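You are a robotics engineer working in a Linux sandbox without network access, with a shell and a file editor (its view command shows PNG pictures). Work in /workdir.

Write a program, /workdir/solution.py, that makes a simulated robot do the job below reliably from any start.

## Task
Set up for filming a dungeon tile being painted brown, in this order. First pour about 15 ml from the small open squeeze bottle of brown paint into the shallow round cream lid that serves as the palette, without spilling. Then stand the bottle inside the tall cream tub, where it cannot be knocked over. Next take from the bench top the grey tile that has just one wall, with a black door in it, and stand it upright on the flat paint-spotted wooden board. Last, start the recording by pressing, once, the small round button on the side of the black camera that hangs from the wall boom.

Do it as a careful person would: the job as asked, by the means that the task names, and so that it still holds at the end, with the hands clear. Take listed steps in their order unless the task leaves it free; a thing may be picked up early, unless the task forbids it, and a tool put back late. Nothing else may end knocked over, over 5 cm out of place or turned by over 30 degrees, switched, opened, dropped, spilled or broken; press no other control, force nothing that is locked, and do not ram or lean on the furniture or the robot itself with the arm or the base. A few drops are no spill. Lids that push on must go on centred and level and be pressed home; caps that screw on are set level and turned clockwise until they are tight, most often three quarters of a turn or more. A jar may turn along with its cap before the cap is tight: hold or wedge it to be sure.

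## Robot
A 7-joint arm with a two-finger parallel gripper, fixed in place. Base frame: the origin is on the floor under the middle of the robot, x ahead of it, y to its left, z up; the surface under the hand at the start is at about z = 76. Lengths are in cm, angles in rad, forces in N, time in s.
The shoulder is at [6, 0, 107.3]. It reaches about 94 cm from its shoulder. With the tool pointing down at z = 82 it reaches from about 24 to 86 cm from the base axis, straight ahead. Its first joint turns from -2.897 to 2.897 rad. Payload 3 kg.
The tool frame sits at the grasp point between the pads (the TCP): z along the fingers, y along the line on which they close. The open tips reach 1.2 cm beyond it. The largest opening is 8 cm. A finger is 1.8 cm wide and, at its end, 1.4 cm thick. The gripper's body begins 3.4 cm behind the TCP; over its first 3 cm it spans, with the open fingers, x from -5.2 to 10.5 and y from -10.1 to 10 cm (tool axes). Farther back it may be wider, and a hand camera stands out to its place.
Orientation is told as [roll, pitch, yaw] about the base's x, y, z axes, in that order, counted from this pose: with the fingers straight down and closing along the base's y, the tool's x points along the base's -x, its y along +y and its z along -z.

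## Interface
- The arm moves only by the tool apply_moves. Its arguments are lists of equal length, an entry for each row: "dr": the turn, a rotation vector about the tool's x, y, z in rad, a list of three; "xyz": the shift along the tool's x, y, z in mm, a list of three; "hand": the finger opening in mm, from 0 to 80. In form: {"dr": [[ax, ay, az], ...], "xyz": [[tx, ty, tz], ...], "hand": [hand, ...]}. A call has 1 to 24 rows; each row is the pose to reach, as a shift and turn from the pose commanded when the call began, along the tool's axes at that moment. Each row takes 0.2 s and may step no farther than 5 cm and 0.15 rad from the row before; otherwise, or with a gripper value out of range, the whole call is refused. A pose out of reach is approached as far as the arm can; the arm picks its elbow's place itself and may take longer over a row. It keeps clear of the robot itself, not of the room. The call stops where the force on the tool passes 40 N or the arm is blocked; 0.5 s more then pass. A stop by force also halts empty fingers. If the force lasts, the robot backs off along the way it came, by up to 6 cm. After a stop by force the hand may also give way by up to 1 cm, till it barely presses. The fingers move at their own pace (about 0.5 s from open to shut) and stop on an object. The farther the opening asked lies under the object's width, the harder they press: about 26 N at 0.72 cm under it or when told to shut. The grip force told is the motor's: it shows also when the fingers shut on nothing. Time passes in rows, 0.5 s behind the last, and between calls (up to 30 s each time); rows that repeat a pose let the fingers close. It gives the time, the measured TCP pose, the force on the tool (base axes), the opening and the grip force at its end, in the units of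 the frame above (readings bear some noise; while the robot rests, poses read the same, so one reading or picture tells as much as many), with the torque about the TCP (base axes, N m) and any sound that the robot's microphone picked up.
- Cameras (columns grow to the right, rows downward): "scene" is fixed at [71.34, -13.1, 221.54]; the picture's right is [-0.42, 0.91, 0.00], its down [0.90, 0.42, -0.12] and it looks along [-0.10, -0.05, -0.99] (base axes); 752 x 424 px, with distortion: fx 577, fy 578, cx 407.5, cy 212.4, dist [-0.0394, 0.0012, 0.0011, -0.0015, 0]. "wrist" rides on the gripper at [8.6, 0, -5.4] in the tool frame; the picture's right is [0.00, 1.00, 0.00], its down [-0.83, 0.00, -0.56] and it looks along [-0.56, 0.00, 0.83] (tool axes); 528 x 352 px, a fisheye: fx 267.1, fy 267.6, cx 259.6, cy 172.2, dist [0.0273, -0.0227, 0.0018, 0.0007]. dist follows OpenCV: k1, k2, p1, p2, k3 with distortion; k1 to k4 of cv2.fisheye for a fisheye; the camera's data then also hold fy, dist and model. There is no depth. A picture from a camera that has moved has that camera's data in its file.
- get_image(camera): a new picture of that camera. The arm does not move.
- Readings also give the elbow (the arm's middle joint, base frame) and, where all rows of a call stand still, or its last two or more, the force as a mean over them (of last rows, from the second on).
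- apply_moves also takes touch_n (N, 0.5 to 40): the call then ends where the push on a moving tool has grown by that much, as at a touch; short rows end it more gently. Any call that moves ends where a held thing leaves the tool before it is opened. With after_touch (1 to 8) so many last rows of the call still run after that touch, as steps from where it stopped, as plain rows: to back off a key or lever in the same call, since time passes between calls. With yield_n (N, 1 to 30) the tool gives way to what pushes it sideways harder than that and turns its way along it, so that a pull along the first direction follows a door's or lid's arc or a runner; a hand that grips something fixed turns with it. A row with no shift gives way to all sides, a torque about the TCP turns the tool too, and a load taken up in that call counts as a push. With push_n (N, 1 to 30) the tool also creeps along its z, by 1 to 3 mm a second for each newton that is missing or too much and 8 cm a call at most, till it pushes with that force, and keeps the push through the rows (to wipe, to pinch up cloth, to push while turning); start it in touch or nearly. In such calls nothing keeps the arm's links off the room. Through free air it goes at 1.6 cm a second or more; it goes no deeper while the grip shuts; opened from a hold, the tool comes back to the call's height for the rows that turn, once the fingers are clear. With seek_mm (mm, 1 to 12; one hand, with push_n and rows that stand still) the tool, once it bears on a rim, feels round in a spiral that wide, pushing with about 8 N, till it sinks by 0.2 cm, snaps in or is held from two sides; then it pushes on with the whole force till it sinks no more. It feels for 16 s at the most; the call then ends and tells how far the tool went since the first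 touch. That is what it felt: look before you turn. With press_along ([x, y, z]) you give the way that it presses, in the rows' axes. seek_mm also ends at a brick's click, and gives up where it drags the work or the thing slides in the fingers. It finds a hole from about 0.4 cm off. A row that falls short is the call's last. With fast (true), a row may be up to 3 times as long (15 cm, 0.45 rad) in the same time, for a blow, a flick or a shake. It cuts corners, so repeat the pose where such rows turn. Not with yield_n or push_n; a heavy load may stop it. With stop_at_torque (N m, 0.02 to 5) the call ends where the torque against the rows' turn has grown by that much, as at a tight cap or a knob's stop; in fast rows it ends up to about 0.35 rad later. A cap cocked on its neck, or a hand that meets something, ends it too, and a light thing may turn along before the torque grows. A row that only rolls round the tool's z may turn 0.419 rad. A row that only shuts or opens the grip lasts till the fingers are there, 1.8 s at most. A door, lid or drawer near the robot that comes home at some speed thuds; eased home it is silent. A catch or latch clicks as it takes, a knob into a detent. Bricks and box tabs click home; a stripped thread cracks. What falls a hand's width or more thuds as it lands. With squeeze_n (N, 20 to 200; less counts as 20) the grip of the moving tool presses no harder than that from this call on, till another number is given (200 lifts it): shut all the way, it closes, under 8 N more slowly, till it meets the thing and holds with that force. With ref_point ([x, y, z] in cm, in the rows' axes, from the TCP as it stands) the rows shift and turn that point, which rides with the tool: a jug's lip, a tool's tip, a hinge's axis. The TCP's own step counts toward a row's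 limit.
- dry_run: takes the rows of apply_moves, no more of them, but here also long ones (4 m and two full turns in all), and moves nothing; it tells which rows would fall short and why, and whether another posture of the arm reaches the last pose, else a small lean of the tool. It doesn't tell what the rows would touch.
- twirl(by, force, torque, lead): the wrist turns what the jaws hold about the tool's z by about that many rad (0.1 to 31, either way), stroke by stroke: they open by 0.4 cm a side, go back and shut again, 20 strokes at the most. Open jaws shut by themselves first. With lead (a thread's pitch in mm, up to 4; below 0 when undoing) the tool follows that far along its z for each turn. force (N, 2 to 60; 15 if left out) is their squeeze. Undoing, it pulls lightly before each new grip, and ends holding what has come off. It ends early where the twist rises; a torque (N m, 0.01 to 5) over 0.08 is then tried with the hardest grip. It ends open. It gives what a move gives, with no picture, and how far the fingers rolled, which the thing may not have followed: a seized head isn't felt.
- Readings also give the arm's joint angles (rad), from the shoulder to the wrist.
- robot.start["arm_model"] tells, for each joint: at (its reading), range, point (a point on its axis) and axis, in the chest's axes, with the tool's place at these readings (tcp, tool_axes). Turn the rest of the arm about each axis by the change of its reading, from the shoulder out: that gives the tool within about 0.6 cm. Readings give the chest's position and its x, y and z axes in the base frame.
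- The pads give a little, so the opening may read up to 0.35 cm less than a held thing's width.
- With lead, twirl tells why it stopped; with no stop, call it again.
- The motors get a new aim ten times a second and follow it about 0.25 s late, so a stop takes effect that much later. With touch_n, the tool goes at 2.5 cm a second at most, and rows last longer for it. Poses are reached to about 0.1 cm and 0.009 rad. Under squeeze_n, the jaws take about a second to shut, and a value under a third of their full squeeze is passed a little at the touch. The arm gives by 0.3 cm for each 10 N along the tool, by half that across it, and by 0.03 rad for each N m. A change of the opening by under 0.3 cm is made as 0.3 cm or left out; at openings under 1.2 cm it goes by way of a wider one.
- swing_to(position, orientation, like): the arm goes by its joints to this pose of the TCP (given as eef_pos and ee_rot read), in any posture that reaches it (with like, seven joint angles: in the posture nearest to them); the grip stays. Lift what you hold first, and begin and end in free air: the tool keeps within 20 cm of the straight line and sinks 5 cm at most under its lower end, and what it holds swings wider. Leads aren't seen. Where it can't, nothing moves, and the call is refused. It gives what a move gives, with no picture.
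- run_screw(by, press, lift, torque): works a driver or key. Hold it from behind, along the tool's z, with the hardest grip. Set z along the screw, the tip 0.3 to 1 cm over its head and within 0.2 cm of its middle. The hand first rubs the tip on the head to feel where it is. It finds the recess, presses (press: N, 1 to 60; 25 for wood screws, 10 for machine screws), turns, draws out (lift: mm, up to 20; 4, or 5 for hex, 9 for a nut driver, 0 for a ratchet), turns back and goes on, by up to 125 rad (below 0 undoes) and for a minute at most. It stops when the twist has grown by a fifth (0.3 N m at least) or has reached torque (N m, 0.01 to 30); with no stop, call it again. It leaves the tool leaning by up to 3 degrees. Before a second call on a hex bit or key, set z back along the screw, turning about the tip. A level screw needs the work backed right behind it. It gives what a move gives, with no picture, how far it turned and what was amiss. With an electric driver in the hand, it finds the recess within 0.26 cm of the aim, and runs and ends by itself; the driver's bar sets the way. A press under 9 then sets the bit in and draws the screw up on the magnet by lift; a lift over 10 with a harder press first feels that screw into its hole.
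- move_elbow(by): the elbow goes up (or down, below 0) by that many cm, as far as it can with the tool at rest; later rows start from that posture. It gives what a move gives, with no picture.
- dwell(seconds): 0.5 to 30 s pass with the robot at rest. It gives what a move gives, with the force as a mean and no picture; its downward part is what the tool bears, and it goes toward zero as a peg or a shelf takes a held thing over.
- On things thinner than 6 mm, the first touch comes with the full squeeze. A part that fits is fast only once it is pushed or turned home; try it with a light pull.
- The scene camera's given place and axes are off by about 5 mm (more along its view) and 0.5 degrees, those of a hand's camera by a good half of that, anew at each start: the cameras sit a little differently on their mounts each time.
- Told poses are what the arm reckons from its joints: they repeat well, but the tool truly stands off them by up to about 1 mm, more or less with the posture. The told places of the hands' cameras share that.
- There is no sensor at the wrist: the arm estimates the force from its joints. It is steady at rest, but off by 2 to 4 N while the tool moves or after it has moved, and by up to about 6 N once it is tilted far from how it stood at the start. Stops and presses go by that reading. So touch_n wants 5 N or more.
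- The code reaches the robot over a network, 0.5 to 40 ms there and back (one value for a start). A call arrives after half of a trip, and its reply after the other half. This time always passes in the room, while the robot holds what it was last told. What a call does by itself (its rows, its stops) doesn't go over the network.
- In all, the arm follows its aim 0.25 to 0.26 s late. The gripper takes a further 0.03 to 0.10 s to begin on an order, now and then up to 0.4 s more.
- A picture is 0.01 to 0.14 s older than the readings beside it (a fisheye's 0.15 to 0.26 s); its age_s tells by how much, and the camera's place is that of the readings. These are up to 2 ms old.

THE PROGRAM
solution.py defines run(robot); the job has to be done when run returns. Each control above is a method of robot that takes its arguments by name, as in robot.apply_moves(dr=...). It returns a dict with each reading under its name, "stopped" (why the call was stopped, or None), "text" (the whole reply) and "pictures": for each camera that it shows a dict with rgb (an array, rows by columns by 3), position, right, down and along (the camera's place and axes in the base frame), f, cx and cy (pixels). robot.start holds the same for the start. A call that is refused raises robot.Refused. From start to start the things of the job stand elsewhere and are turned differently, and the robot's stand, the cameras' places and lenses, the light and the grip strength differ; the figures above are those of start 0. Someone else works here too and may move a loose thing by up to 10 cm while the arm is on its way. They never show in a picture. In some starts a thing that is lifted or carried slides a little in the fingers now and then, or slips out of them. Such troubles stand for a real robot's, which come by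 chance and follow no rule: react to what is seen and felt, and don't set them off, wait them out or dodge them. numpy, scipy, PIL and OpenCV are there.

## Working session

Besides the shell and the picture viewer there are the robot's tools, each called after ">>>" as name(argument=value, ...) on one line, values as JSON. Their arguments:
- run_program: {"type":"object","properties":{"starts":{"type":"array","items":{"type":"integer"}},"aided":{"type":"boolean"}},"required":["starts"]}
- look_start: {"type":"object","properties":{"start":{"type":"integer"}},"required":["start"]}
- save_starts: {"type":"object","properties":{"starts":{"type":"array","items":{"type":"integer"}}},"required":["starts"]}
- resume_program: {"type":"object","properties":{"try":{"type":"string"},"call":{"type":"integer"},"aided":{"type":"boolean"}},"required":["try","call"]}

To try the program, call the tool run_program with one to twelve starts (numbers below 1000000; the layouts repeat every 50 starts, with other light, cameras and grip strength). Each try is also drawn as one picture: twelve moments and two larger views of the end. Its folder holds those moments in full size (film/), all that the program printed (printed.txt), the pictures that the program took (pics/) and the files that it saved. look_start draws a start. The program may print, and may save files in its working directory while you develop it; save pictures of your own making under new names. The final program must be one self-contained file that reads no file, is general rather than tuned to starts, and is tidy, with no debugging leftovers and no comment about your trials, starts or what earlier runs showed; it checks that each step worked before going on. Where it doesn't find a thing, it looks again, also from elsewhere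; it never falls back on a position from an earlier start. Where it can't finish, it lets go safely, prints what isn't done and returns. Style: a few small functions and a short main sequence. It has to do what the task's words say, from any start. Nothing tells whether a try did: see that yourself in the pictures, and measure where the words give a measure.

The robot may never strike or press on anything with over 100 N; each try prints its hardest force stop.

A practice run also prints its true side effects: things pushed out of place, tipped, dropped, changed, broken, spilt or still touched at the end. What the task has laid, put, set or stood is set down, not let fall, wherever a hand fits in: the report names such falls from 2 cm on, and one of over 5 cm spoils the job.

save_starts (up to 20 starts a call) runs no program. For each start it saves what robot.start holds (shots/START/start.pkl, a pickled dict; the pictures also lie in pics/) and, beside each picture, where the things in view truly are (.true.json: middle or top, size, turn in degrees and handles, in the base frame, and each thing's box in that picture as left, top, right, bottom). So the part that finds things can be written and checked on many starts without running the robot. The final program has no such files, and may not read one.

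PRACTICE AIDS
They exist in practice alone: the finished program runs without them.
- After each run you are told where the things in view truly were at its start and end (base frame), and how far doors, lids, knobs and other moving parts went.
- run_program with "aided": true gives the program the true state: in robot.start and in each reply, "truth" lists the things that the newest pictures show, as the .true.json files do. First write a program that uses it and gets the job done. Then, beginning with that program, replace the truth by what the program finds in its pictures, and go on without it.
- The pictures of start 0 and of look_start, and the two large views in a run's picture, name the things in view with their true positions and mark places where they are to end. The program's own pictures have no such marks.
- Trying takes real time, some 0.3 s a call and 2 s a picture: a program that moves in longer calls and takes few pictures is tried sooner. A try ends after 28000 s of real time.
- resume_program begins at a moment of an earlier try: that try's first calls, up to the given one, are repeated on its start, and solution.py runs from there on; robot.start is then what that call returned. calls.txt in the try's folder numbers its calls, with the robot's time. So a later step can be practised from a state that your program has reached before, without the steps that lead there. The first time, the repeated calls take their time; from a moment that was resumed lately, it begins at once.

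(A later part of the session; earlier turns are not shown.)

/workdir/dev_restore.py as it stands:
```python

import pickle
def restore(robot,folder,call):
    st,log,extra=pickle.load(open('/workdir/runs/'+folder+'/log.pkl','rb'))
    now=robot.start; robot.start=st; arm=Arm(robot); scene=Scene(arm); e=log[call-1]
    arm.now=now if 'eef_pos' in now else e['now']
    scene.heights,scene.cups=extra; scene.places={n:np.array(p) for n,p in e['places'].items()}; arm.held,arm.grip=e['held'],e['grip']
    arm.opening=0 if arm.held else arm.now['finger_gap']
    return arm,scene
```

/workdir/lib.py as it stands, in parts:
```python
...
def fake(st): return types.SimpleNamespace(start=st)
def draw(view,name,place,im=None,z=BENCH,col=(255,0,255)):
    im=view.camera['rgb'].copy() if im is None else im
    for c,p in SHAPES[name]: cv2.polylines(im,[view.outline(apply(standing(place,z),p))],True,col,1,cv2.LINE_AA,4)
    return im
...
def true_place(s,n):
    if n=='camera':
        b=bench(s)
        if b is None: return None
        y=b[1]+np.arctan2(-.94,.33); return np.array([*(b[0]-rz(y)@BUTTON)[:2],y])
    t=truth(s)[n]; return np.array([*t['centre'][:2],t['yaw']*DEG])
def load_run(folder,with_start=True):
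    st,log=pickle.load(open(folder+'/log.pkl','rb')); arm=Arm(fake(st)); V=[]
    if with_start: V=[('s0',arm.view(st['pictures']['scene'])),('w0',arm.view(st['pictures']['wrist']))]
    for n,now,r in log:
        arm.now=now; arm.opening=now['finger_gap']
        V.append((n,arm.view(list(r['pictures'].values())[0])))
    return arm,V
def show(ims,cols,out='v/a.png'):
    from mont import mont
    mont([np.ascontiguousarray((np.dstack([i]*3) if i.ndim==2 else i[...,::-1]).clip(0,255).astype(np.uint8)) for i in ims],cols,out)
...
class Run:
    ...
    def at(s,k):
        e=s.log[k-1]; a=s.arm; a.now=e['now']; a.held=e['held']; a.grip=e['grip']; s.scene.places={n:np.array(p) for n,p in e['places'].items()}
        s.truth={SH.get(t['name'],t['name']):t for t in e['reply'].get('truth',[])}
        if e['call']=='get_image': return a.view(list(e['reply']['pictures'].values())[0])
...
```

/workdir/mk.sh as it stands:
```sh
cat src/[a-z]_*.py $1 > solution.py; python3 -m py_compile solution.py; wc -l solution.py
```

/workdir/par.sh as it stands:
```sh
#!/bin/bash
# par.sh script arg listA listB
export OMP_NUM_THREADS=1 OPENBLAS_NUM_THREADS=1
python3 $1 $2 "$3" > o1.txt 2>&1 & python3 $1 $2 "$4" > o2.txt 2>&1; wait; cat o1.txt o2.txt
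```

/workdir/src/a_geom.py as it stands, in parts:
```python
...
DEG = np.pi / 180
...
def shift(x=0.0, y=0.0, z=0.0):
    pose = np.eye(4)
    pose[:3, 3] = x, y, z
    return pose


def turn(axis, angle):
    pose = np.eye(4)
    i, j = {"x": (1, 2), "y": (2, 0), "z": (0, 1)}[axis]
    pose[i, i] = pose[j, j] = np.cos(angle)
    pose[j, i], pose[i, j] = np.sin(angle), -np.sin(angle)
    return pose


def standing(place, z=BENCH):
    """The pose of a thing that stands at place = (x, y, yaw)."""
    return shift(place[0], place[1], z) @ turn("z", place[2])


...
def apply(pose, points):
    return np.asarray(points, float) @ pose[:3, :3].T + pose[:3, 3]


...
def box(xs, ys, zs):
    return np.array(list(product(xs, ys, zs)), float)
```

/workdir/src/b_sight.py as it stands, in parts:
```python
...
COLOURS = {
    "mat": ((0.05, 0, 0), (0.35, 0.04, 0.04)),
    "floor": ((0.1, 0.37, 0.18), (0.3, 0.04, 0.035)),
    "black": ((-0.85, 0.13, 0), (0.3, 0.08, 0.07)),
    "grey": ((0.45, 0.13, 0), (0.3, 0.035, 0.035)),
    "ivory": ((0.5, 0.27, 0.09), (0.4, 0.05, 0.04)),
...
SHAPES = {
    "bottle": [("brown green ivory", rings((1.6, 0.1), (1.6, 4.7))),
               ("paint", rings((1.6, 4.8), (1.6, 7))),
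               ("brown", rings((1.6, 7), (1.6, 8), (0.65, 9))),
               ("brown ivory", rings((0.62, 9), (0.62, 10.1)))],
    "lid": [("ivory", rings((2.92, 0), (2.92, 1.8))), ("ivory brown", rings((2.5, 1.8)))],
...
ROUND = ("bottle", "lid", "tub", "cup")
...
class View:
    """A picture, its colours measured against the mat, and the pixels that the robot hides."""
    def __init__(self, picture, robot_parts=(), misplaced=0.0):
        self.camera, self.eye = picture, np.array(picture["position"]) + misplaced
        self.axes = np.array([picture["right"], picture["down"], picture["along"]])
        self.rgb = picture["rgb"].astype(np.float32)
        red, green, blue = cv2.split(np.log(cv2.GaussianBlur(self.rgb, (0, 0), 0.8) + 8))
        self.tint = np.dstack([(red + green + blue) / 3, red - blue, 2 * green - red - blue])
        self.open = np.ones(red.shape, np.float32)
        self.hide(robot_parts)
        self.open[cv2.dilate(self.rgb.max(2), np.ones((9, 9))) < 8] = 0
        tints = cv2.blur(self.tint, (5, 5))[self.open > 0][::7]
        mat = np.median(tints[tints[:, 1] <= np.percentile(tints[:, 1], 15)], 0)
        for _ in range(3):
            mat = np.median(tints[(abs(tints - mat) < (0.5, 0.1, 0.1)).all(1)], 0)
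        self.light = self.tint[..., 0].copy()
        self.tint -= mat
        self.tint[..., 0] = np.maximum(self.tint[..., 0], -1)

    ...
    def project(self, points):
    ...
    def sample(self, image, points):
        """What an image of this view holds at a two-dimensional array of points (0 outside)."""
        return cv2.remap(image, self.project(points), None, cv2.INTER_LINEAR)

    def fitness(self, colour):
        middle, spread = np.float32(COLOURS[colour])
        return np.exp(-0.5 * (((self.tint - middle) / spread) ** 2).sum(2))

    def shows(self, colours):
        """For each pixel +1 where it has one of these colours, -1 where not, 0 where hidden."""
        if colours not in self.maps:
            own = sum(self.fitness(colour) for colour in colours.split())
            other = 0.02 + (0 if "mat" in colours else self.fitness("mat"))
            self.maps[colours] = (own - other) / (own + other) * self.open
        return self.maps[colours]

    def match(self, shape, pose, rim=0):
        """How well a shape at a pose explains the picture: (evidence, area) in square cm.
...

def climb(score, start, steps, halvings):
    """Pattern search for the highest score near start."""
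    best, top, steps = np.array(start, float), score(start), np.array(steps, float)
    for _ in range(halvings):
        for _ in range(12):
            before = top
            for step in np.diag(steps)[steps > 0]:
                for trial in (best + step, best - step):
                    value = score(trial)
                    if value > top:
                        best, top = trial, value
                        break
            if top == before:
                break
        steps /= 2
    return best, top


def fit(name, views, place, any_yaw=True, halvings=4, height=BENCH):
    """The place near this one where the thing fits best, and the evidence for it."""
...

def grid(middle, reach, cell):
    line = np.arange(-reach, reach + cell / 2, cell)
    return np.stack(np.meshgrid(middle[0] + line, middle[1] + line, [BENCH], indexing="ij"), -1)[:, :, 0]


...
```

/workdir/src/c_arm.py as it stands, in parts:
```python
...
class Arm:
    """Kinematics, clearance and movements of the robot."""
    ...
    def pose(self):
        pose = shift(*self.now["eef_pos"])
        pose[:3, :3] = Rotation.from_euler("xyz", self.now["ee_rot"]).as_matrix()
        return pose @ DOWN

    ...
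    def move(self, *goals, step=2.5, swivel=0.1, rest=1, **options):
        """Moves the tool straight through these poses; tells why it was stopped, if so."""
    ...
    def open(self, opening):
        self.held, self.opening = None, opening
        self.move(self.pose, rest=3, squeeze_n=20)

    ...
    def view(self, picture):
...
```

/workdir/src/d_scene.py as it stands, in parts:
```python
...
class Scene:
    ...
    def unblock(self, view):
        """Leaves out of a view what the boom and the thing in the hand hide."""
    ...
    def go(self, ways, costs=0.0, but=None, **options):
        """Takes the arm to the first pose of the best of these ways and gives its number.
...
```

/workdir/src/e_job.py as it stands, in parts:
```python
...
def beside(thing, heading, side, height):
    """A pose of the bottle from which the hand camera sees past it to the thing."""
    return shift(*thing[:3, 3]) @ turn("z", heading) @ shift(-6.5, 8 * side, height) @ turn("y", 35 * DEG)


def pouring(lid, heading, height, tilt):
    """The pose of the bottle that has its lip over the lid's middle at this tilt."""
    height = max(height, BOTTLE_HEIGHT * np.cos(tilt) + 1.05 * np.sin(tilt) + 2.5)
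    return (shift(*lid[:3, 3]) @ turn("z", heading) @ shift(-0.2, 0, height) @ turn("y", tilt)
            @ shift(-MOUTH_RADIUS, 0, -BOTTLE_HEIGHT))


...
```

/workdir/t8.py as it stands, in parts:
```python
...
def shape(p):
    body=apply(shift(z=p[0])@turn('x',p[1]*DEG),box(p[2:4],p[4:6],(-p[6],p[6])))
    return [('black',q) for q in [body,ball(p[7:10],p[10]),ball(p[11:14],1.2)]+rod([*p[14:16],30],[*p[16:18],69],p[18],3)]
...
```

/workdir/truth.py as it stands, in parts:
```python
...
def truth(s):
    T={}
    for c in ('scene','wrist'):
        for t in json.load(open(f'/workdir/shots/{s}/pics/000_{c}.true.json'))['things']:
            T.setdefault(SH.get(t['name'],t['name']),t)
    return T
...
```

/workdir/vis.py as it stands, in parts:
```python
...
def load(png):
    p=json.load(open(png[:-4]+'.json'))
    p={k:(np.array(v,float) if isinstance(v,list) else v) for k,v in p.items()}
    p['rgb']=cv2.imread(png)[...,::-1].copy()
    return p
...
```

View /workdir/v/a.png

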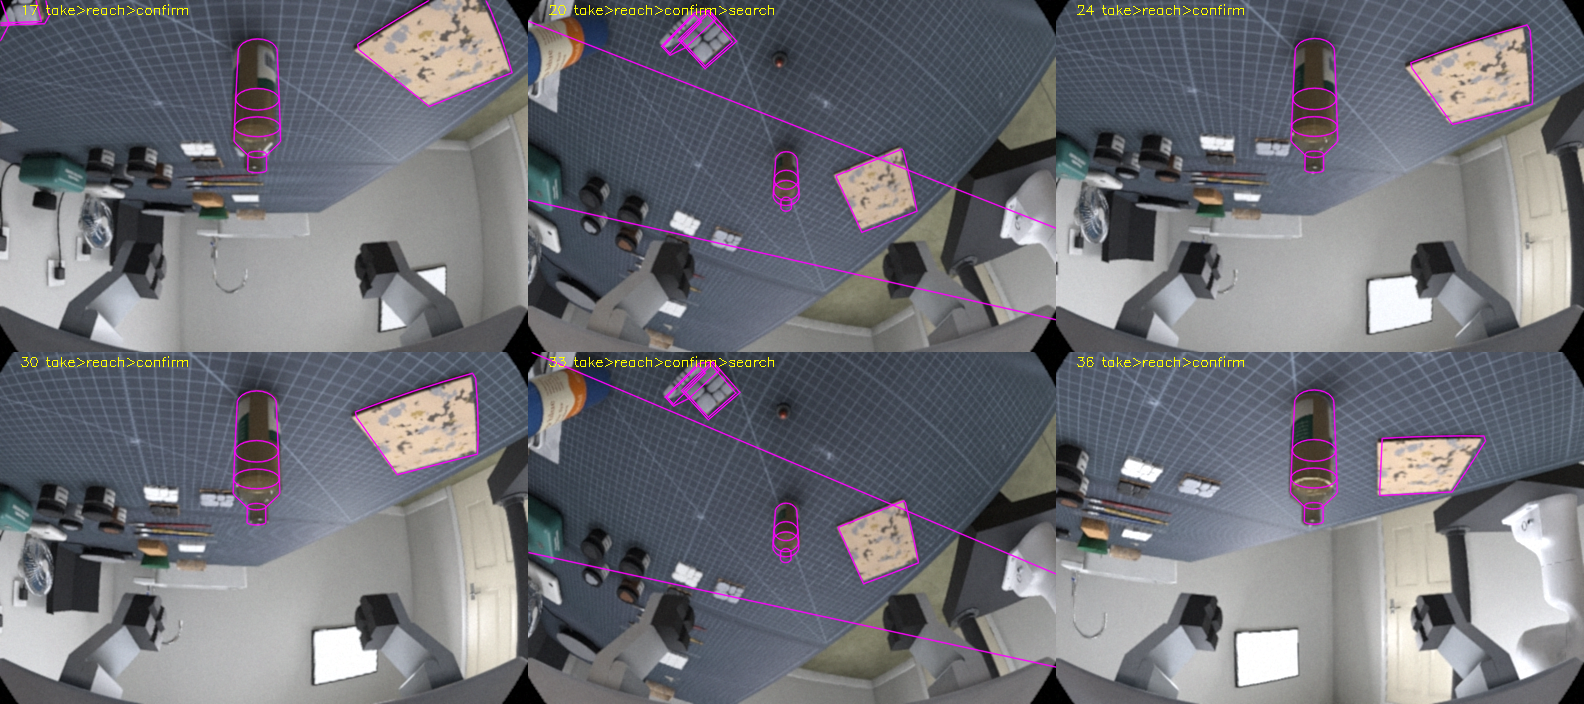

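```bash
cd /workdir && python3 - <<'E'
import re
p='src/b_sight.py'; s=open(p).read()
s=s.replace('''        self.open = np.ones(red.shape, np.float32)
''','''        self.open, self.slack = np.ones(red.shape, np.float32), 1.0
''')
s=s.replace('''    def fitness(self, colour):
        middle, spread = np.float32(COLOURS[colour])
        return np.exp(-0.5 * (((self.tint - middle) / spread) ** 2).sum(2))
''','''    def fitness(self, colour, slack=1.0):
        middle, spread = np.float32(COLOURS[colour])
        return np.exp(-0.5 * (((self.tint - middle) / spread) ** 2).sum(2) / slack ** 2)

    def lenient(self):
        """Widens the colours, for a near look that shows gloss and shade."""
        self.maps, self.slack = {}, 2.0
        return self
''')
s=s.replace('''own = sum(self.fitness(colour) for colour in colours.split())
            other = 0.02 + (0 if "mat" in colours else self.fitness("mat"))''','''own = sum(self.fitness(colour, self.slack) for colour in colours.split()) / self.slack ** 3
            other = 0.02 / self.slack ** 3 + self.fitness("mat")''')
open(p,'w').write(s)
E
cat > t14.py <<'E'
from lib import *
rng=np.random.default_rng(1)
for s in eval(sys.argv[2]):
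    arm,V=load_run(f'runs/012_start{s}',False); V=dict(V)
    for vn in ('board','lid','tile','tub','bottle','pregrasp'):
        if vn not in V: continue
        n='bottle' if vn=='pregrasp' else vn; v=V[vn]; tp=true_place(s,n)+(0,0,np.pi/2*(n=='tile')); o=f'{s:2d} {vn:8s} d{np.linalg.norm(v.eye-[*tp[:2],78]):3.0f}'
        for sl in (1,1.5,2,3):
            v.maps={}; v.slack=sl
            p=fit(n,[v],tp+(.4,-.4,.05*(n not in ROUND)),False)[0]; a,b=v.match(SHAPES[n],standing(p)); a2,_=v.match(SHAPES[n],standing(p),0.6)
            away=(tp[:2]-v.eye[:2]); away/=np.linalg.norm(away); e=p[:2]-tp[:2]
            o+=f' | {e@away:5.2f} {e@[-away[1],away[0]]:5.2f} {(p[2]-tp[2])/DEG:3.0f} q{a/b:.2f} {a2/b:5.2f}'
        print(o,flush=True)
E
./par.sh t14.py x "[5,6,7,13]" "[20,23,35,39]" | sort -k2,2 -s
```

```text
 5 board    d 24 | -0.02 -0.07   0 q0.74  0.74 | -0.13 -0.07   0 q0.88  0.88 | -0.24 -0.08   0 q0.93  0.93 | -0.24 -0.08   0 q0.95  0.95
 6 board    d 24 |  0.15 -0.00  -0 q0.77  0.77 |  0.10 -0.05   0 q0.90  0.90 |  0.05 -0.05   0 q0.93  0.93 |  0.05 -0.05   0 q0.95  0.95
 7 board    d 25 |  0.22 -0.19  -0 q0.80  0.80 |  0.18 -0.20  -0 q0.92  0.92 |  0.13 -0.22  -0 q0.94  0.93 |  0.11 -0.17  -0 q0.95  0.94
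13 board    d 25 |  0.20  0.04  -1 q0.78  0.78 |  0.15  0.03  -1 q0.90  0.90 |  0.10  0.02  -0 q0.93  0.93 |  0.05  0.01  -0 q0.95  0.95
23 board    d 25 | -0.06 -0.13  -1 q0.76  0.76 | -0.11 -0.14  -1 q0.89  0.89 | -0.17 -0.11  -1 q0.93  0.93 | -0.17 -0.11  -1 q0.94  0.94
35 board    d 25 |  0.19 -0.17   0 q0.77  0.76 |  0.15 -0.14   0 q0.91  0.90 |  0.13 -0.18   0 q0.94  0.92 |  0.13 -0.18   0 q0.95  0.94
39 board    d 25 |  0.15  0.05  -1 q0.77  0.77 |  0.05  0.05  -1 q0.90  0.90 |  0.05  0.05  -1 q0.93  0.93 | -0.00  0.05  -1 q0.95  0.95
 6 bottle   d 28 |  0.21 -0.17   0 q0.76  0.76 |  0.14 -0.15   0 q0.88  0.88 |  0.07 -0.13   0 q0.91  0.91 |  0.07 -0.13   0 q0.93  0.93
 7 bottle   d 28 |  1.17 -0.00   0 q0.73  0.63 |  1.58 -0.05   0 q0.90  0.67 |  1.99 -0.09   0 q0.93  0.65 |  3.25 -0.13   0 q0.96  0.62
13 bottle   d 29 | -0.02 -0.18   0 q0.74  0.74 | -0.09 -0.19   0 q0.86  0.86 | -0.13 -0.15   0 q0.90  0.90 | -0.16 -0.19   0 q0.92  0.92
23 bottle   d 29 | -0.00 -0.05   0 q0.67  0.67 | -0.10 -0.05   0 q0.85  0.85 | -0.10 -0.05   0 q0.91  0.91 | -0.15 -0.05   0 q0.93  0.93
35 bottle   d 28 |  0.11 -0.33   0 q0.73  0.73 |  0.02 -0.35   0 q0.86  0.86 |  0.02 -0.35   0 q0.90  0.90 | -0.03 -0.36   0 q0.93  0.93
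 5 lid      d 25 |  0.11 -0.03   0 q0.76  0.76 |  0.01 -0.05   0 q0.87  0.87 | -0.04 -0.06   0 q0.91  0.91 | -0.04 -0.06   0 q0.93  0.93
 6 lid      d 25 |  0.10 -0.15   0 q0.79  0.79 |  0.06 -0.13   0 q0.87  0.87 |  0.06 -0.13   0 q0.91  0.91 |  0.06 -0.13   0 q0.94  0.94
 7 lid      d 25 |  0.00 -0.16   0 q0.82  0.82 | -0.01 -0.11   0 q0.89  0.89 | -0.01 -0.11   0 q0.92  0.92 | -0.01 -0.11   0 q0.95  0.95
13 lid      d 26 |  0.26 -0.14   0 q0.77  0.77 |  0.19 -0.12   0 q0.87  0.87 |  0.14 -0.15   0 q0.90  0.90 |  0.14 -0.15   0 q0.93  0.93
23 lid      d 26 | -0.18 -0.02   0 q0.75  0.75 | -0.22 -0.05   0 q0.85  0.84 | -0.25 -0.01   0 q0.89  0.88 | -0.25 -0.01   0 q0.92  0.92
35 lid      d 31 |  0.19 -0.17   0 q0.77  0.77 |  0.13 -0.18   0 q0.86  0.86 |  0.13 -0.18   0 q0.90  0.90 |  0.13 -0.18   0 q0.93  0.93
 6 pregrasp d 20 |  2.44 -0.05   0 q0.80  0.70 |  2.79 -0.04   0 q0.93  0.68 |  2.75 -0.09   0 q0.95  0.61 |  2.75 -0.09   0 q0.96  0.59
 7 pregrasp d 21 |  0.69 -0.01   0 q0.78  0.75 |  0.58 -0.01   0 q0.92  0.80 |  0.47 -0.02   0 q0.95  0.79 |  0.36 -0.03   0 q0.96  0.78
13 pregrasp d 21 |  2.40 -0.03   0 q0.83  0.76 |  5.10  0.03   0 q0.92  0.71 | 10.80  0.07   0 q0.94  0.51 | 10.80  0.07   0 q0.96  0.50
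23 pregrasp d 21 |  0.11  0.01   0 q0.66  0.62 |  0.63 -0.02   0 q0.89  0.80 |  0.20 -0.02   0 q0.93  0.77 |  0.16 -0.01   0 q0.95  0.75
35 pregrasp d 21 |  1.49 -0.20   0 q0.81  0.70 |  0.73 -0.23   0 q0.92  0.79 |  0.66 -0.25   0 q0.95  0.76 |  0.44 -0.24   0 q0.96  0.76
 6 tile     d 26 | -0.11 -0.01   0 q0.68  0.68 | -0.09 -0.05   0 q0.77  0.77 | -0.11 -0.01  -0 q0.78  0.78 | -0.11 -0.01  -0 q0.75  0.75
 7 tile     d 26 | -0.05  0.00   5 q0.73  0.72 | -0.25 -0.05   1 q0.81  0.80 | -0.25  0.00   3 q0.81  0.79 | -0.30  0.00   3 q0.74  0.71
13 tile     d 27 | -0.03 -0.15   3 q0.61  0.61 | -0.12 -0.08   1 q0.75  0.75 | -0.12 -0.08   1 q0.74  0.74 | -0.12 -0.08  -1 q0.65  0.65
23 tile     d 27 | -0.36 -0.02  -1 q0.77  0.77 | -0.35 -0.07  -2 q0.83  0.83 | -0.36 -0.02  -1 q0.81  0.81 | -0.41 -0.04  -1 q0.72  0.72
35 tile     d 27 | -0.12 -0.17   6 q0.66  0.65 | -0.26 -0.16   2 q0.78  0.78 | -0.26 -0.16   2 q0.78  0.78 | -0.26 -0.16   2 q0.72  0.72
 6 tub      d 27 |  0.23 -0.16   0 q0.88  0.88 |  0.18 -0.17   0 q0.94  0.94 |  0.13 -0.18   0 q0.95  0.95 |  0.13 -0.18   0 q0.96  0.96
 7 tub      d 28 |  0.05 -0.02   0 q0.89  0.89 |  0.00 -0.00   0 q0.94  0.94 |  0.00 -0.00   0 q0.95  0.95 | -0.05  0.02   0 q0.96  0.96
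13 tub      d 28 |  0.16 -0.02   0 q0.70  0.70 |  0.11 -0.03   0 q0.89  0.89 |  0.11 -0.03   0 q0.94  0.94 |  0.06 -0.04   0 q0.95  0.95
23 tub      d 28 | -0.10 -0.05   0 q0.85  0.85 | -0.15 -0.05   0 q0.93  0.93 | -0.15 -0.05   0 q0.95  0.95 | -0.15 -0.05   0 q0.96  0.95
35 tub      d 28 |  0.13 -0.22   0 q0.83  0.83 |  0.06 -0.22   0 q0.92  0.92 |  0.06 -0.22   0 q0.95  0.95 |  0.06 -0.22   0 q0.96  0.95
```

```bash
cd /workdir && python3 - <<'E'
p='src/b_sight.py'; s=open(p).read()
s=s.replace('''

def climb(score''','''
    def contour(self, shape, pose):
        """The share of a shape's outline that has its colours inside and others outside."""
        colours = " ".join(sorted({colour for part, _ in shape for colour in part.split()}))
        outlines = [self.outline(apply(pose, points)) for _, points in shape]
        corners = np.concatenate(outlines) // 16
        low, high = np.maximum(corners.min(0) - 12, 0), np.minimum(corners.max(0) + 13, self.open.shape[::-1])
        if (high <= low).any():
            return np.zeros(2)
        window = np.s_[low[1]:high[1], low[0]:high[0]]
        cover, seen = np.zeros(4 * (high - low)[::-1], np.uint8), self.open[window]
        for outline in outlines:
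            cv2.fillConvexPoly(cover, 4 * (outline - 16 * low) + 24, 255, shift=4)
        cover = cv2.resize(cover, seen.shape[::-1], interpolation=cv2.INTER_AREA) * seen / 255
        edge = cover * cv2.GaussianBlur(seen, (0, 0), 4) - seen * cv2.GaussianBlur(cover, (0, 0), 4)
        return np.array([(edge * self.shows(colours)[window]).sum(), abs(edge).sum()])


def climb(score''',1)
s=s.replace('''def grid(middle''','''def refine(name, views, place):
    """The place close to this one where the thing's outline is sharpest, and how sharp (up to 1)."""
    def score(trial):
        contrast, length = sum(view.contour(SHAPES[name], standing(trial)) for view in views)
        return contrast / (length + 20)

    steps = np.array([0.4, 0.4, 0 if name in ROUND else 0.08])
    starts = place + box((-0.8, 0, 0.8), (-0.8, 0, 0.8), [0])
    return climb(score, max(starts, key=score), steps, 5)


def grid(middle''',1)
open(p,'w').write(s)
E
cat > t14.py <<'E'
from lib import *
rng=np.random.default_rng(1)
for s in eval(sys.argv[2]):
    arm,V=load_run(f'runs/012_start{s}',False); V=dict(V)
    for vn in ('board','lid','tile','tub','bottle','pregrasp'):
        if vn not in V: continue
        n='bottle' if vn=='pregrasp' else vn; v=V[vn]; tp=true_place(s,n)+(0,0,np.pi/2*(n=='tile')); o=f'{s:2d} {vn:8s}'
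        for sl in (1,1.5,2):
            v.maps={}; v.slack=sl; t=time.time()
            p,q=refine(n,[v],tp+(.5,-.5,.1*(n not in ROUND)))
            away=(tp[:2]-v.eye[:2]); away/=np.linalg.norm(away); e=p[:2]-tp[:2]
            o+=f' | {e@away:5.2f} {e@[-away[1],away[0]]:5.2f} {(p[2]-tp[2])/DEG:3.0f} q{q:.2f}'
        t=time.time()-t; o+=f' t{t:.1f} neg'
        for d in (3,3,5,7):
            a=rng.uniform(0,7); p0=tp+(d*np.cos(a),d*np.sin(a),0); p,q=refine(n,[v],p0)
            if np.linalg.norm((p-p0)[:2])<1.8: o+=f' {q:.2f}'
        print(o,flush=True)
E
./par.sh t14.py x "[5,6,7,13]" "[20,23,35,39]" | sort -k2,2 -s; cat > t13.py <<'E'
from lib import *
I=[]
for s,vn in ((6,'pregrasp'),(13,'pregrasp'),(7,'bottle')):
    arm,V=load_run(f'runs/012_start{s}',False); v=dict(V)[vn]; I.append(draw(v,'bottle',true_place(s,'bottle')))
show(I,3)
E
python3 t13.py
```

```text
 5 board    | -0.14 -0.05   0 q0.71 | -0.20 -0.05   0 q0.78 | -0.30 -0.08  -0 q0.74 t0.1 neg 0.33 0.01 0.00
 6 board    |  0.07 -0.03   0 q0.81 |  0.02 -0.03   0 q0.80 | -0.05  0.00   0 q0.75 t0.2 neg 0.24 0.24 0.33 0.14
 7 board    |  0.15 -0.21   0 q0.82 |  0.04 -0.20   0 q0.72 |  0.01 -0.10   0 q0.66 t0.2 neg 0.26 0.28 0.22
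13 board    |  0.12  0.02  -0 q0.76 |  0.07  0.01  -0 q0.83 |  0.00 -0.02  -1 q0.80 t0.1 neg 0.35 0.01 0.01
23 board    | -0.16 -0.14  -1 q0.77 | -0.20 -0.12  -1 q0.83 | -0.24 -0.14  -1 q0.81 t0.1 neg 0.36 0.24 0.08
35 board    |  0.14 -0.16   0 q0.79 |  0.04 -0.14   0 q0.75 | -0.04 -0.12  -0 q0.69 t0.2 neg 0.01
39 board    |  0.07  0.05  -1 q0.78 | -0.00  0.02  -1 q0.80 | -0.05  0.05  -1 q0.76 t0.1 neg 0.38 -0.00
 6 bottle   |  0.03 -0.15   0 q0.78 | -0.00 -0.15   0 q0.71 | -0.02 -0.12   0 q0.70 t0.1 neg 0.01
 7 bottle   | -0.18  0.01   0 q0.60 | -0.28  0.02   0 q0.58 | -0.28  0.02   0 q0.58 t0.1 neg 0.24 0.05 -0.00 0.00
13 bottle   | -0.23 -0.16   0 q0.80 | -0.23 -0.16   0 q0.75 | -0.23 -0.16   0 q0.74 t0.1 neg -0.01
23 bottle   | -0.18 -0.05   0 q0.78 | -0.25 -0.05   0 q0.73 | -0.28 -0.05   0 q0.72 t0.1 neg 0.00 0.00
35 bottle   | -0.06 -0.34   0 q0.80 | -0.14 -0.33   0 q0.74 | -0.14 -0.33   0 q0.72 t0.1 neg 0.02 0.15 0.01
 5 lid      |  0.01 -0.05   0 q0.75 | -0.04 -0.06   0 q0.80 | -0.04 -0.06   0 q0.78 t0.0 neg 0.04
 6 lid      |  0.08 -0.14   0 q0.87 |  0.06 -0.13   0 q0.83 |  0.06 -0.13   0 q0.79 t0.1 neg 0.00
 7 lid      |  0.02 -0.13   0 q0.85 | -0.02 -0.09   0 q0.77 | -0.06 -0.13   0 q0.73 t0.0 neg 0.02
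13 lid      |  0.20 -0.14   0 q0.81 |  0.17 -0.14   0 q0.82 |  0.13 -0.13   0 q0.79 t0.1 neg 0.05
23 lid      | -0.20 -0.03   0 q0.83 | -0.25 -0.01   0 q0.81 | -0.25 -0.01   0 q0.77 t0.0 neg 0.07 0.06
35 lid      |  0.11 -0.21   0 q0.84 |  0.11 -0.21   0 q0.83 |  0.11 -0.21   0 q0.81 t0.0 neg 0.00
 6 pregrasp | -0.03 -0.13   0 q0.46 | -0.13 -0.15   0 q0.42 | -0.13 -0.15   0 q0.41 t0.1 neg 0.00
 7 pregrasp | -0.63 -0.01   0 q0.51 | -0.45 -0.02   0 q0.43 | -0.45 -0.02   0 q0.41 t0.1 neg 0.21 0.01 0.20
13 pregrasp | -0.30 -0.05   0 q0.62 | -0.45 -0.05   0 q0.52 | -0.45 -0.05   0 q0.51 t0.1 neg
23 pregrasp | -0.20  0.02   0 q0.58 | -0.32  0.01   0 q0.51 | -0.32  0.01   0 q0.50 t0.1 neg 0.19 0.15
35 pregrasp | -0.13 -0.24   0 q0.56 | -0.24 -0.24   0 q0.45 | -0.23 -0.21   0 q0.42 t0.1 neg -0.01 0.19
 6 tile     | -0.27  0.02   2 q0.66 | -0.25 -0.02   1 q0.69 | -0.25 -0.02   1 q0.70 t0.1 neg 0.16 0.07
 7 tile     | -0.25  0.00   5 q0.52 | -0.43 -0.10   0 q0.58 | -0.43 -0.10   0 q0.59 t0.1 neg 0.22 0.00
13 tile     | -0.23 -0.01  -1 q0.55 | -0.21 -0.02  -1 q0.63 | -0.21 -0.02  -1 q0.64 t0.1 neg 0.08 0.01
23 tile     | -0.45 -0.08  -1 q0.62 | -0.46 -0.06  -2 q0.67 | -0.46 -0.06  -2 q0.67 t0.1 neg 0.05
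35 tile     | -0.33 -0.19   1 q0.55 | -0.33 -0.16   1 q0.64 | -0.33 -0.16   1 q0.65 t0.1 neg 0.10 0.12
 6 tub      |  0.13 -0.18   0 q0.85 |  0.11 -0.21   0 q0.78 |  0.04 -0.22   0 q0.70 t0.1 neg 0.14
 7 tub      | -0.03 -0.01   0 q0.84 | -0.07  0.03   0 q0.74 | -0.06  0.13   0 q0.65 t0.0 neg 0.19 0.04
13 tub      |  0.08 -0.04   0 q0.79 |  0.06 -0.04   0 q0.77 | -0.04 -0.06   0 q0.68 t0.1 neg 0.13 0.00
23 tub      | -0.18 -0.05   0 q0.84 | -0.25 -0.05   0 q0.77 | -0.30 -0.05   0 q0.70 t0.1 neg 0.11
35 tub      |  0.04 -0.23   0 q0.83 | -0.03 -0.19   0 q0.76 | -0.10 -0.19   0 q0.69 t0.1 neg
```

View /workdir/v/a.png

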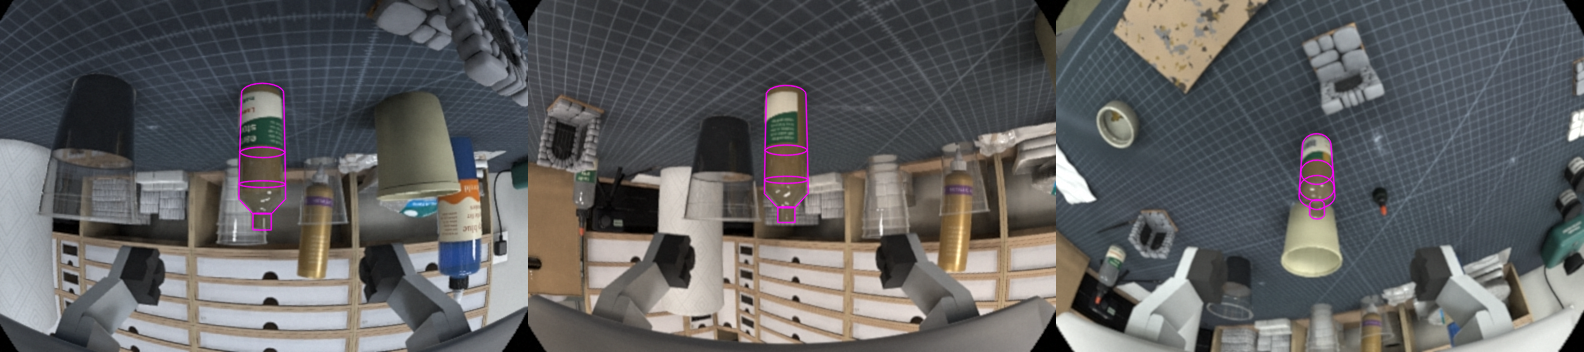

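```bash
cd /workdir && export OMP_NUM_THREADS=1 OPENBLAS_NUM_THREADS=1; cat > t15.py <<'E'
from lib import *
for f,n,ks in (('014_start24','bottle',[17,24,30,36]),('014_start0','bottle',[16,18]),('014_start0','lid',[27,40,46,68,73])):
    r=Run(f)
    for k in ks:
        v=r.scene.unblock(r.at(k)) if 0 else r.at(k); 
        if n=='lid':
            o=''
            for sl in (1,1.5,2):
                v.maps={}; v.slack=sl; arm=r.arm
                grip=lambda s: arm.grip@shift(s[0],0,s[1])@turn('y',s[2])
                def score(s):
                    a,b=v.contour(SHAPES['bottle'],arm.pose@np.linalg.inv(grip(s))); return a/(b+20)
                s,q=climb(score,(0,0,0),(.3,.3,.06),5); o+=f' | {s.round(2)} {q:.2f} {score((0,0,0)):.2f}'
            t=r.truth['bottle']; print('   held',o,apply(np.linalg.inv(arm.pose@np.linalg.inv(arm.grip)),t['centre']).round(2),t['tilt'])
        r.scene.unblock(v); tp=np.array([*r.truth[n]['centre'][:2],0]); o=f'{f} {k} {n}'
        for sl in (1,1.5,2):
            v.maps={}; v.slack=sl
            p,q=refine(n,[v],r.scene.places[n]); away=(tp[:2]-v.eye[:2]); away/=np.linalg.norm(away); e=p[:2]-tp[:2]
            o+=f' | {e@away:5.2f} {e@[-away[1],away[0]]:5.2f} q{q:.2f}'
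        print(o)
E
python3 t15.py
```

```text
014_start24 17 bottle |  0.03  0.17 q0.72 | -0.11  0.16 q0.73 | -0.11  0.16 q0.72
014_start24 24 bottle | -0.02  0.07 q0.71 | -0.12  0.09 q0.75 | -0.12  0.09 q0.75
014_start24 30 bottle |  0.23  0.19 q0.72 |  0.14  0.19 q0.72 |  0.19  0.19 q0.70
014_start24 36 bottle |  0.29  0.10 q0.73 |  0.09  0.12 q0.69 |  0.04  0.12 q0.67
014_start0 16 bottle |  0.07 -0.12 q0.63 | -0.08 -0.14 q0.62 | -0.11 -0.13 q0.61
014_start0 18 bottle |  0.18 -0.04 q0.53 | -0.09 -0.05 q0.53 | -0.09 -0.05 q0.51
   held  | [-0.34  0.09 -0.03] 0.53 0.27 | [-0.3   0.13 -0.04] 0.54 0.25 | [-0.26  0.19 -0.06] 0.54 0.25 [-0.37  0.01  4.96] 35
014_start0 27 lid | -0.18  0.11 q0.83 | -0.15  0.15 q0.89 | -0.14  0.17 q0.88
   held  | [-0.15  0.06 -0.07] 0.52 0.27 | [-0.3   0.15 -0.04] 0.53 0.24 | [-0.3   0.23 -0.04] 0.53 0.24 [-0.33  0.03  5.01] 35
014_start0 40 lid | -0.17  0.13 q0.83 | -0.15  0.15 q0.88 | -0.14  0.17 q0.87
   held  | [-0.28  0.08 -0.03] 0.51 0.29 | [-0.34  0.19 -0.03] 0.52 0.26 | [-0.34  0.19 -0.03] 0.53 0.26 [-0.33 -0.02  5.  ] 35
014_start0 46 lid | -0.29  0.02 q0.79 | -0.26  0.06 q0.86 | -0.25  0.09 q0.87
   held  | [-0.3   0.45 -0.04] 0.32 0.12 | [-0.3   0.54 -0.06] 0.30 0.09 | [-0.3   0.58 -0.06] 0.29 0.09 [-0.37 -0.04  5.07] 35
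014_start0 68 lid | -24.19 -11.69 q0.10 | -24.62 -11.55 q0.11 | -24.61 -11.53 q0.11
   held  | [-0.38  0.39 -0.03] 0.38 0.13 | [-0.3   0.43 -0.06] 0.38 0.11 | [-0.3   0.45 -0.06] 0.38 0.10 [-0.25 -0.04  5.01] 35
014_start0 73 lid | -33.15 -12.04 q0.10 | -34.79 -11.73 q0.11 | -34.84 -11.72 q0.11
```

```bash
cd /workdir && export OMP_NUM_THREADS=1 OPENBLAS_NUM_THREADS=1; cat > t13.py <<'E'
from lib import *
def crop(v,p,half=45,k=4):
    u,w=v.project([*p[:2],77]).round().astype(int); im=np.pad(v.camera['rgb'],((half,half),(half,half),(0,0)))[w:w+2*half,u:u+2*half]
    return cv2.resize(im,None,fx=k,fy=k,interpolation=cv2.INTER_CUBIC)
r=Run('014_start0'); I=[crop(r.at(k),r.truth['lid']['centre']) for k in (36,40,46)]
st,log=pickle.load(open('runs/010_start24/log.pkl','rb'))[:2] if 0 else (None,None)
L=pickle.load(open('runs/010_start24/log.pkl','rb')); print(type(L),len(L))
L=L[1] if isinstance(L,tuple) else L
for e in L:
    if e[0] in('v60','v45','v30'):
        v=View(list(e[-1]['pictures'].values())[0]); I.append(crop(v,true_place(24,'lid'),70,360/140)); print(e[0],np.linalg.norm(v.eye-[*true_place(24,'lid')[:2],77]))
show(I,3)
E
python3 t13.py
```

```text
<class 'list'> 33
v60 14.233358704114776
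v45 14.1576339831202
v30 16.099086930630563
```

View /workdir/v/a.png

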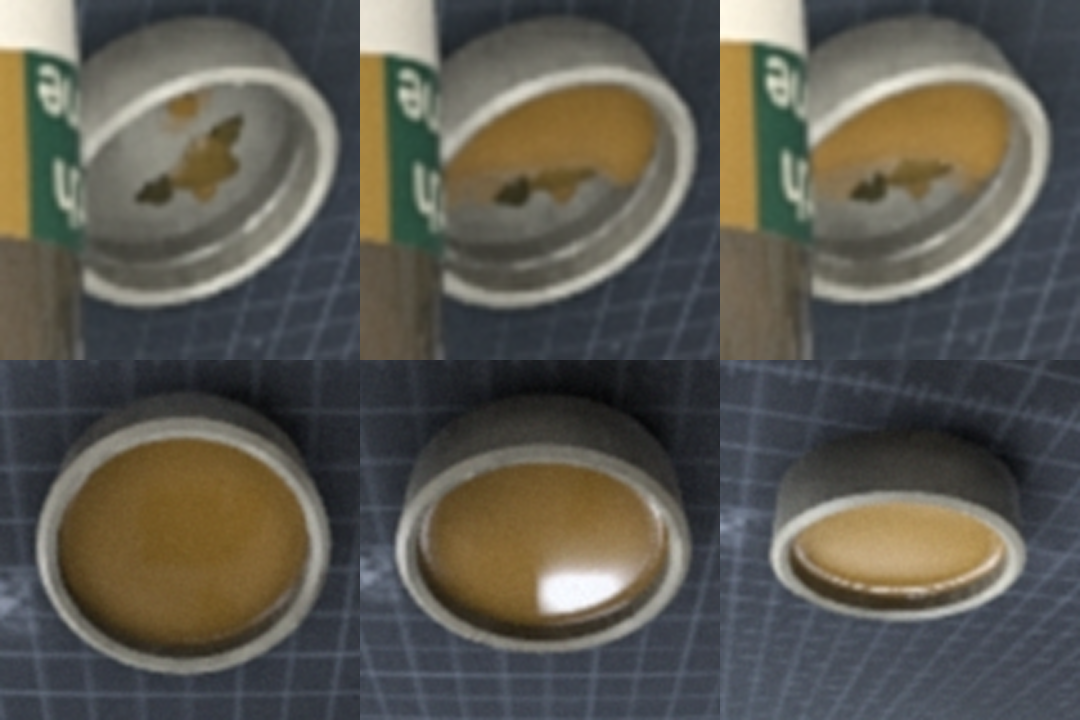

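```bash
cd /workdir && cat > ex10.py <<'E'
import pickle
def run(robot):
    arm,scene=restore(robot,'014_start0',26); log=[]
    arm.grip=arm.grip@shift(-0.3,0,0.15)
    def snap(n): log.append((n,arm.now,robot.get_image(camera='wrist')))
    P=lambda c,t:shift(0.2)@pouring(standing([*c,0]),0,4.4,t*DEG)@arm.grip
    tests=[((58,-24),90,1),((58,-16),95,1),((58,-8),100,1),((58,0),95,10)]
    arm.move(shift(0,0,8)@arm.pose)
    for i,(c,t,w) in enumerate(tests):
        try: scene.go([[shift(z=6)@P(c,45),P(c,45),P(c,70),P(c,t)]],need=-0.9)
        except Trouble: continue
        arm.move(P(c,45),P(c,60),swivel=0.1)
        up=[P(c,a) for a in np.linspace(60,t,6)[1:]]
        t0=arm.now['time_s']; arm.move(*up,*[up[-1]]*w,*up[-2::-1],P(c,60),P(c,52),P(c,45),swivel=0.149,step=4.9,rest=3); print(arm.now['time_s']-t0)
        arm.move(shift(-4,0,6)@beside(standing([*c,0]),0,-1,4.5)@arm.grip); snap(f'after{i}')
        log[-1]+=(c,)
    pickle.dump((robot.start,log),open('log.pkl','wb'))
E
sh mk.sh "dev_restore.py ex10.py"
```

```text
1024 solution.py
```

>>> resume_program(try="014_start0", call=26)

```text
start 0: the program ran to its end; ended at 105 s after 25 calls; force stops 0; side effects: spilled 8 ml or g; earth stone is still touched; something was spilt; picture: runs/017_start0/film.png
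truly, at the start (base frame, cm): earth stone paint bottle middle [70.2, -23.4, 81.1], turned -121.0 degrees; palette lid middle [52.2, -46.6, 76.9], turned -87.0 degrees; cream mixing tub middle [90.1, -10.1, 80.0], turned 88.0 degrees; single doorway tile middle [59.2, 9.1, 78.9], turned -145.0 degrees; drying board middle [45.8, -31.4, 76.3], turned -12.0 degrees; overhead camera record key middle [61.3, -46.1, 103.5], slid to -0.0 (shut 0.0, open 0.2)
truly, at the end (base frame, cm): earth stone paint bottle middle [50.5, -8.1, 90.7], turned -145.0 degrees; palette lid middle [52.2, -46.6, 76.9], turned -87.0 degrees; cream mixing tub middle [90.1, -10.1, 80.0], turned 88.0 degrees; single doorway tile middle [59.3, 9.2, 78.9], turned -145.0 degrees; drying board middle [45.8, -31.4, 76.3], turned -12.0 degrees; earth stone paint bottle cap middle [75.0, -20.0, 77.9], turned -90.0 degrees; grey floor tile middle [68.0, 14.0, 76.4], turned -85.0 degrees; bare floor tile middle [76.5, 14.0, 76.3], turned -93.0 degrees; primed floor tile middle [76.5, 22.0, 76.4], turned -89.0 degrees; overhead camera middle [59.6, -49.0, 102.7], turned to -35.0 degrees (shut -35.0, open 35.0); black ink pot lid middle [86.5, 15.0, 79.9], turned -90.0 degrees; black ink pot middle [86.5, 15.0, 78.0], turned -90.0 degrees
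truly, parts that move: overhead camera record key slides from 0 (shut) to 2 (open) mm: -0 at the start, -0 to -0 on the way, -0 at the end; overhead camera turns from -35 (shut) to 35 (open) degrees: -35 at the start, -35 to -35 on the way, -35 at the end; camera boom turns from -12 (shut) to 75 (open) degrees: -12 at the start, -12 to -12 on the way, -12 at the end
3.6999999999999886
3.700000000000003
3.799999999999997
6.699999999999989
```

```bash
cd /workdir && export OMP_NUM_THREADS=1 OPENBLAS_NUM_THREADS=1; cat > t16.py <<'E'
from lib import *
st,log=pickle.load(open(f'runs/{sys.argv[1]}/log.pkl','rb')); arm=Arm(fake(st)); I=[]
for n,now,r,c in log:
    arm.now=now; v=arm.view(r['pictures']['wrist']); g=grid(np.array(c)-(2,0),7,0.04)+(0,0,.1)
    im=v.sample(v.rgb,g); m=(v.sample(v.tint,g)[...,1]>0.7)&(abs(g[...,1]-c[1])<2.5)
    print(n,'area',round(m.sum()*.0016,2),'mid',(g[m].mean(0)[:2]-c).round(2) if m.any() else None)
    cv2.drawMarker(im,(175,225),(255,0,255),0,20); I.append(im)
show(I,4)
E
python3 t16.py 017_start0
```

```text
after0 area 3.48 mid [-0.64 -0.29]
after1 area 2.45 mid [-0.38 -0.37]
after2 area 3.07 mid [-0.05 -0.19]
after3 area 8.3 mid [-0.34 -0.37]
```

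View /workdir/v/a.png

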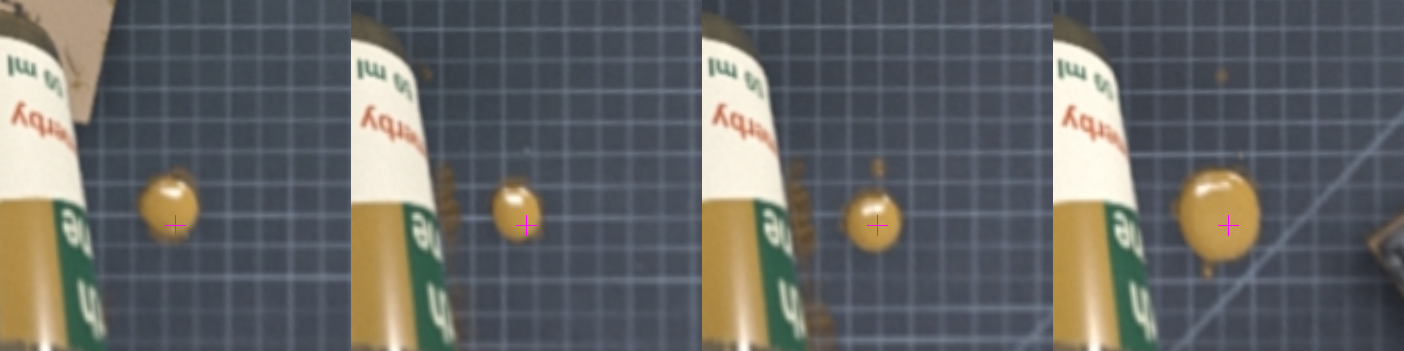

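```bash
cd /workdir && export OMP_NUM_THREADS=1 OPENBLAS_NUM_THREADS=1; cat > t13.py <<'E'
from lib import *
st,log=pickle.load(open(f'runs/017_start0/log.pkl','rb'))
show([cv2.resize(r['pictures']['wrist']['rgb'][30:330,130:400],None,fx=1.5,fy=1.5) for n,now,r,c in log],4)
E
python3 t13.py
```

```text
(no output)
```

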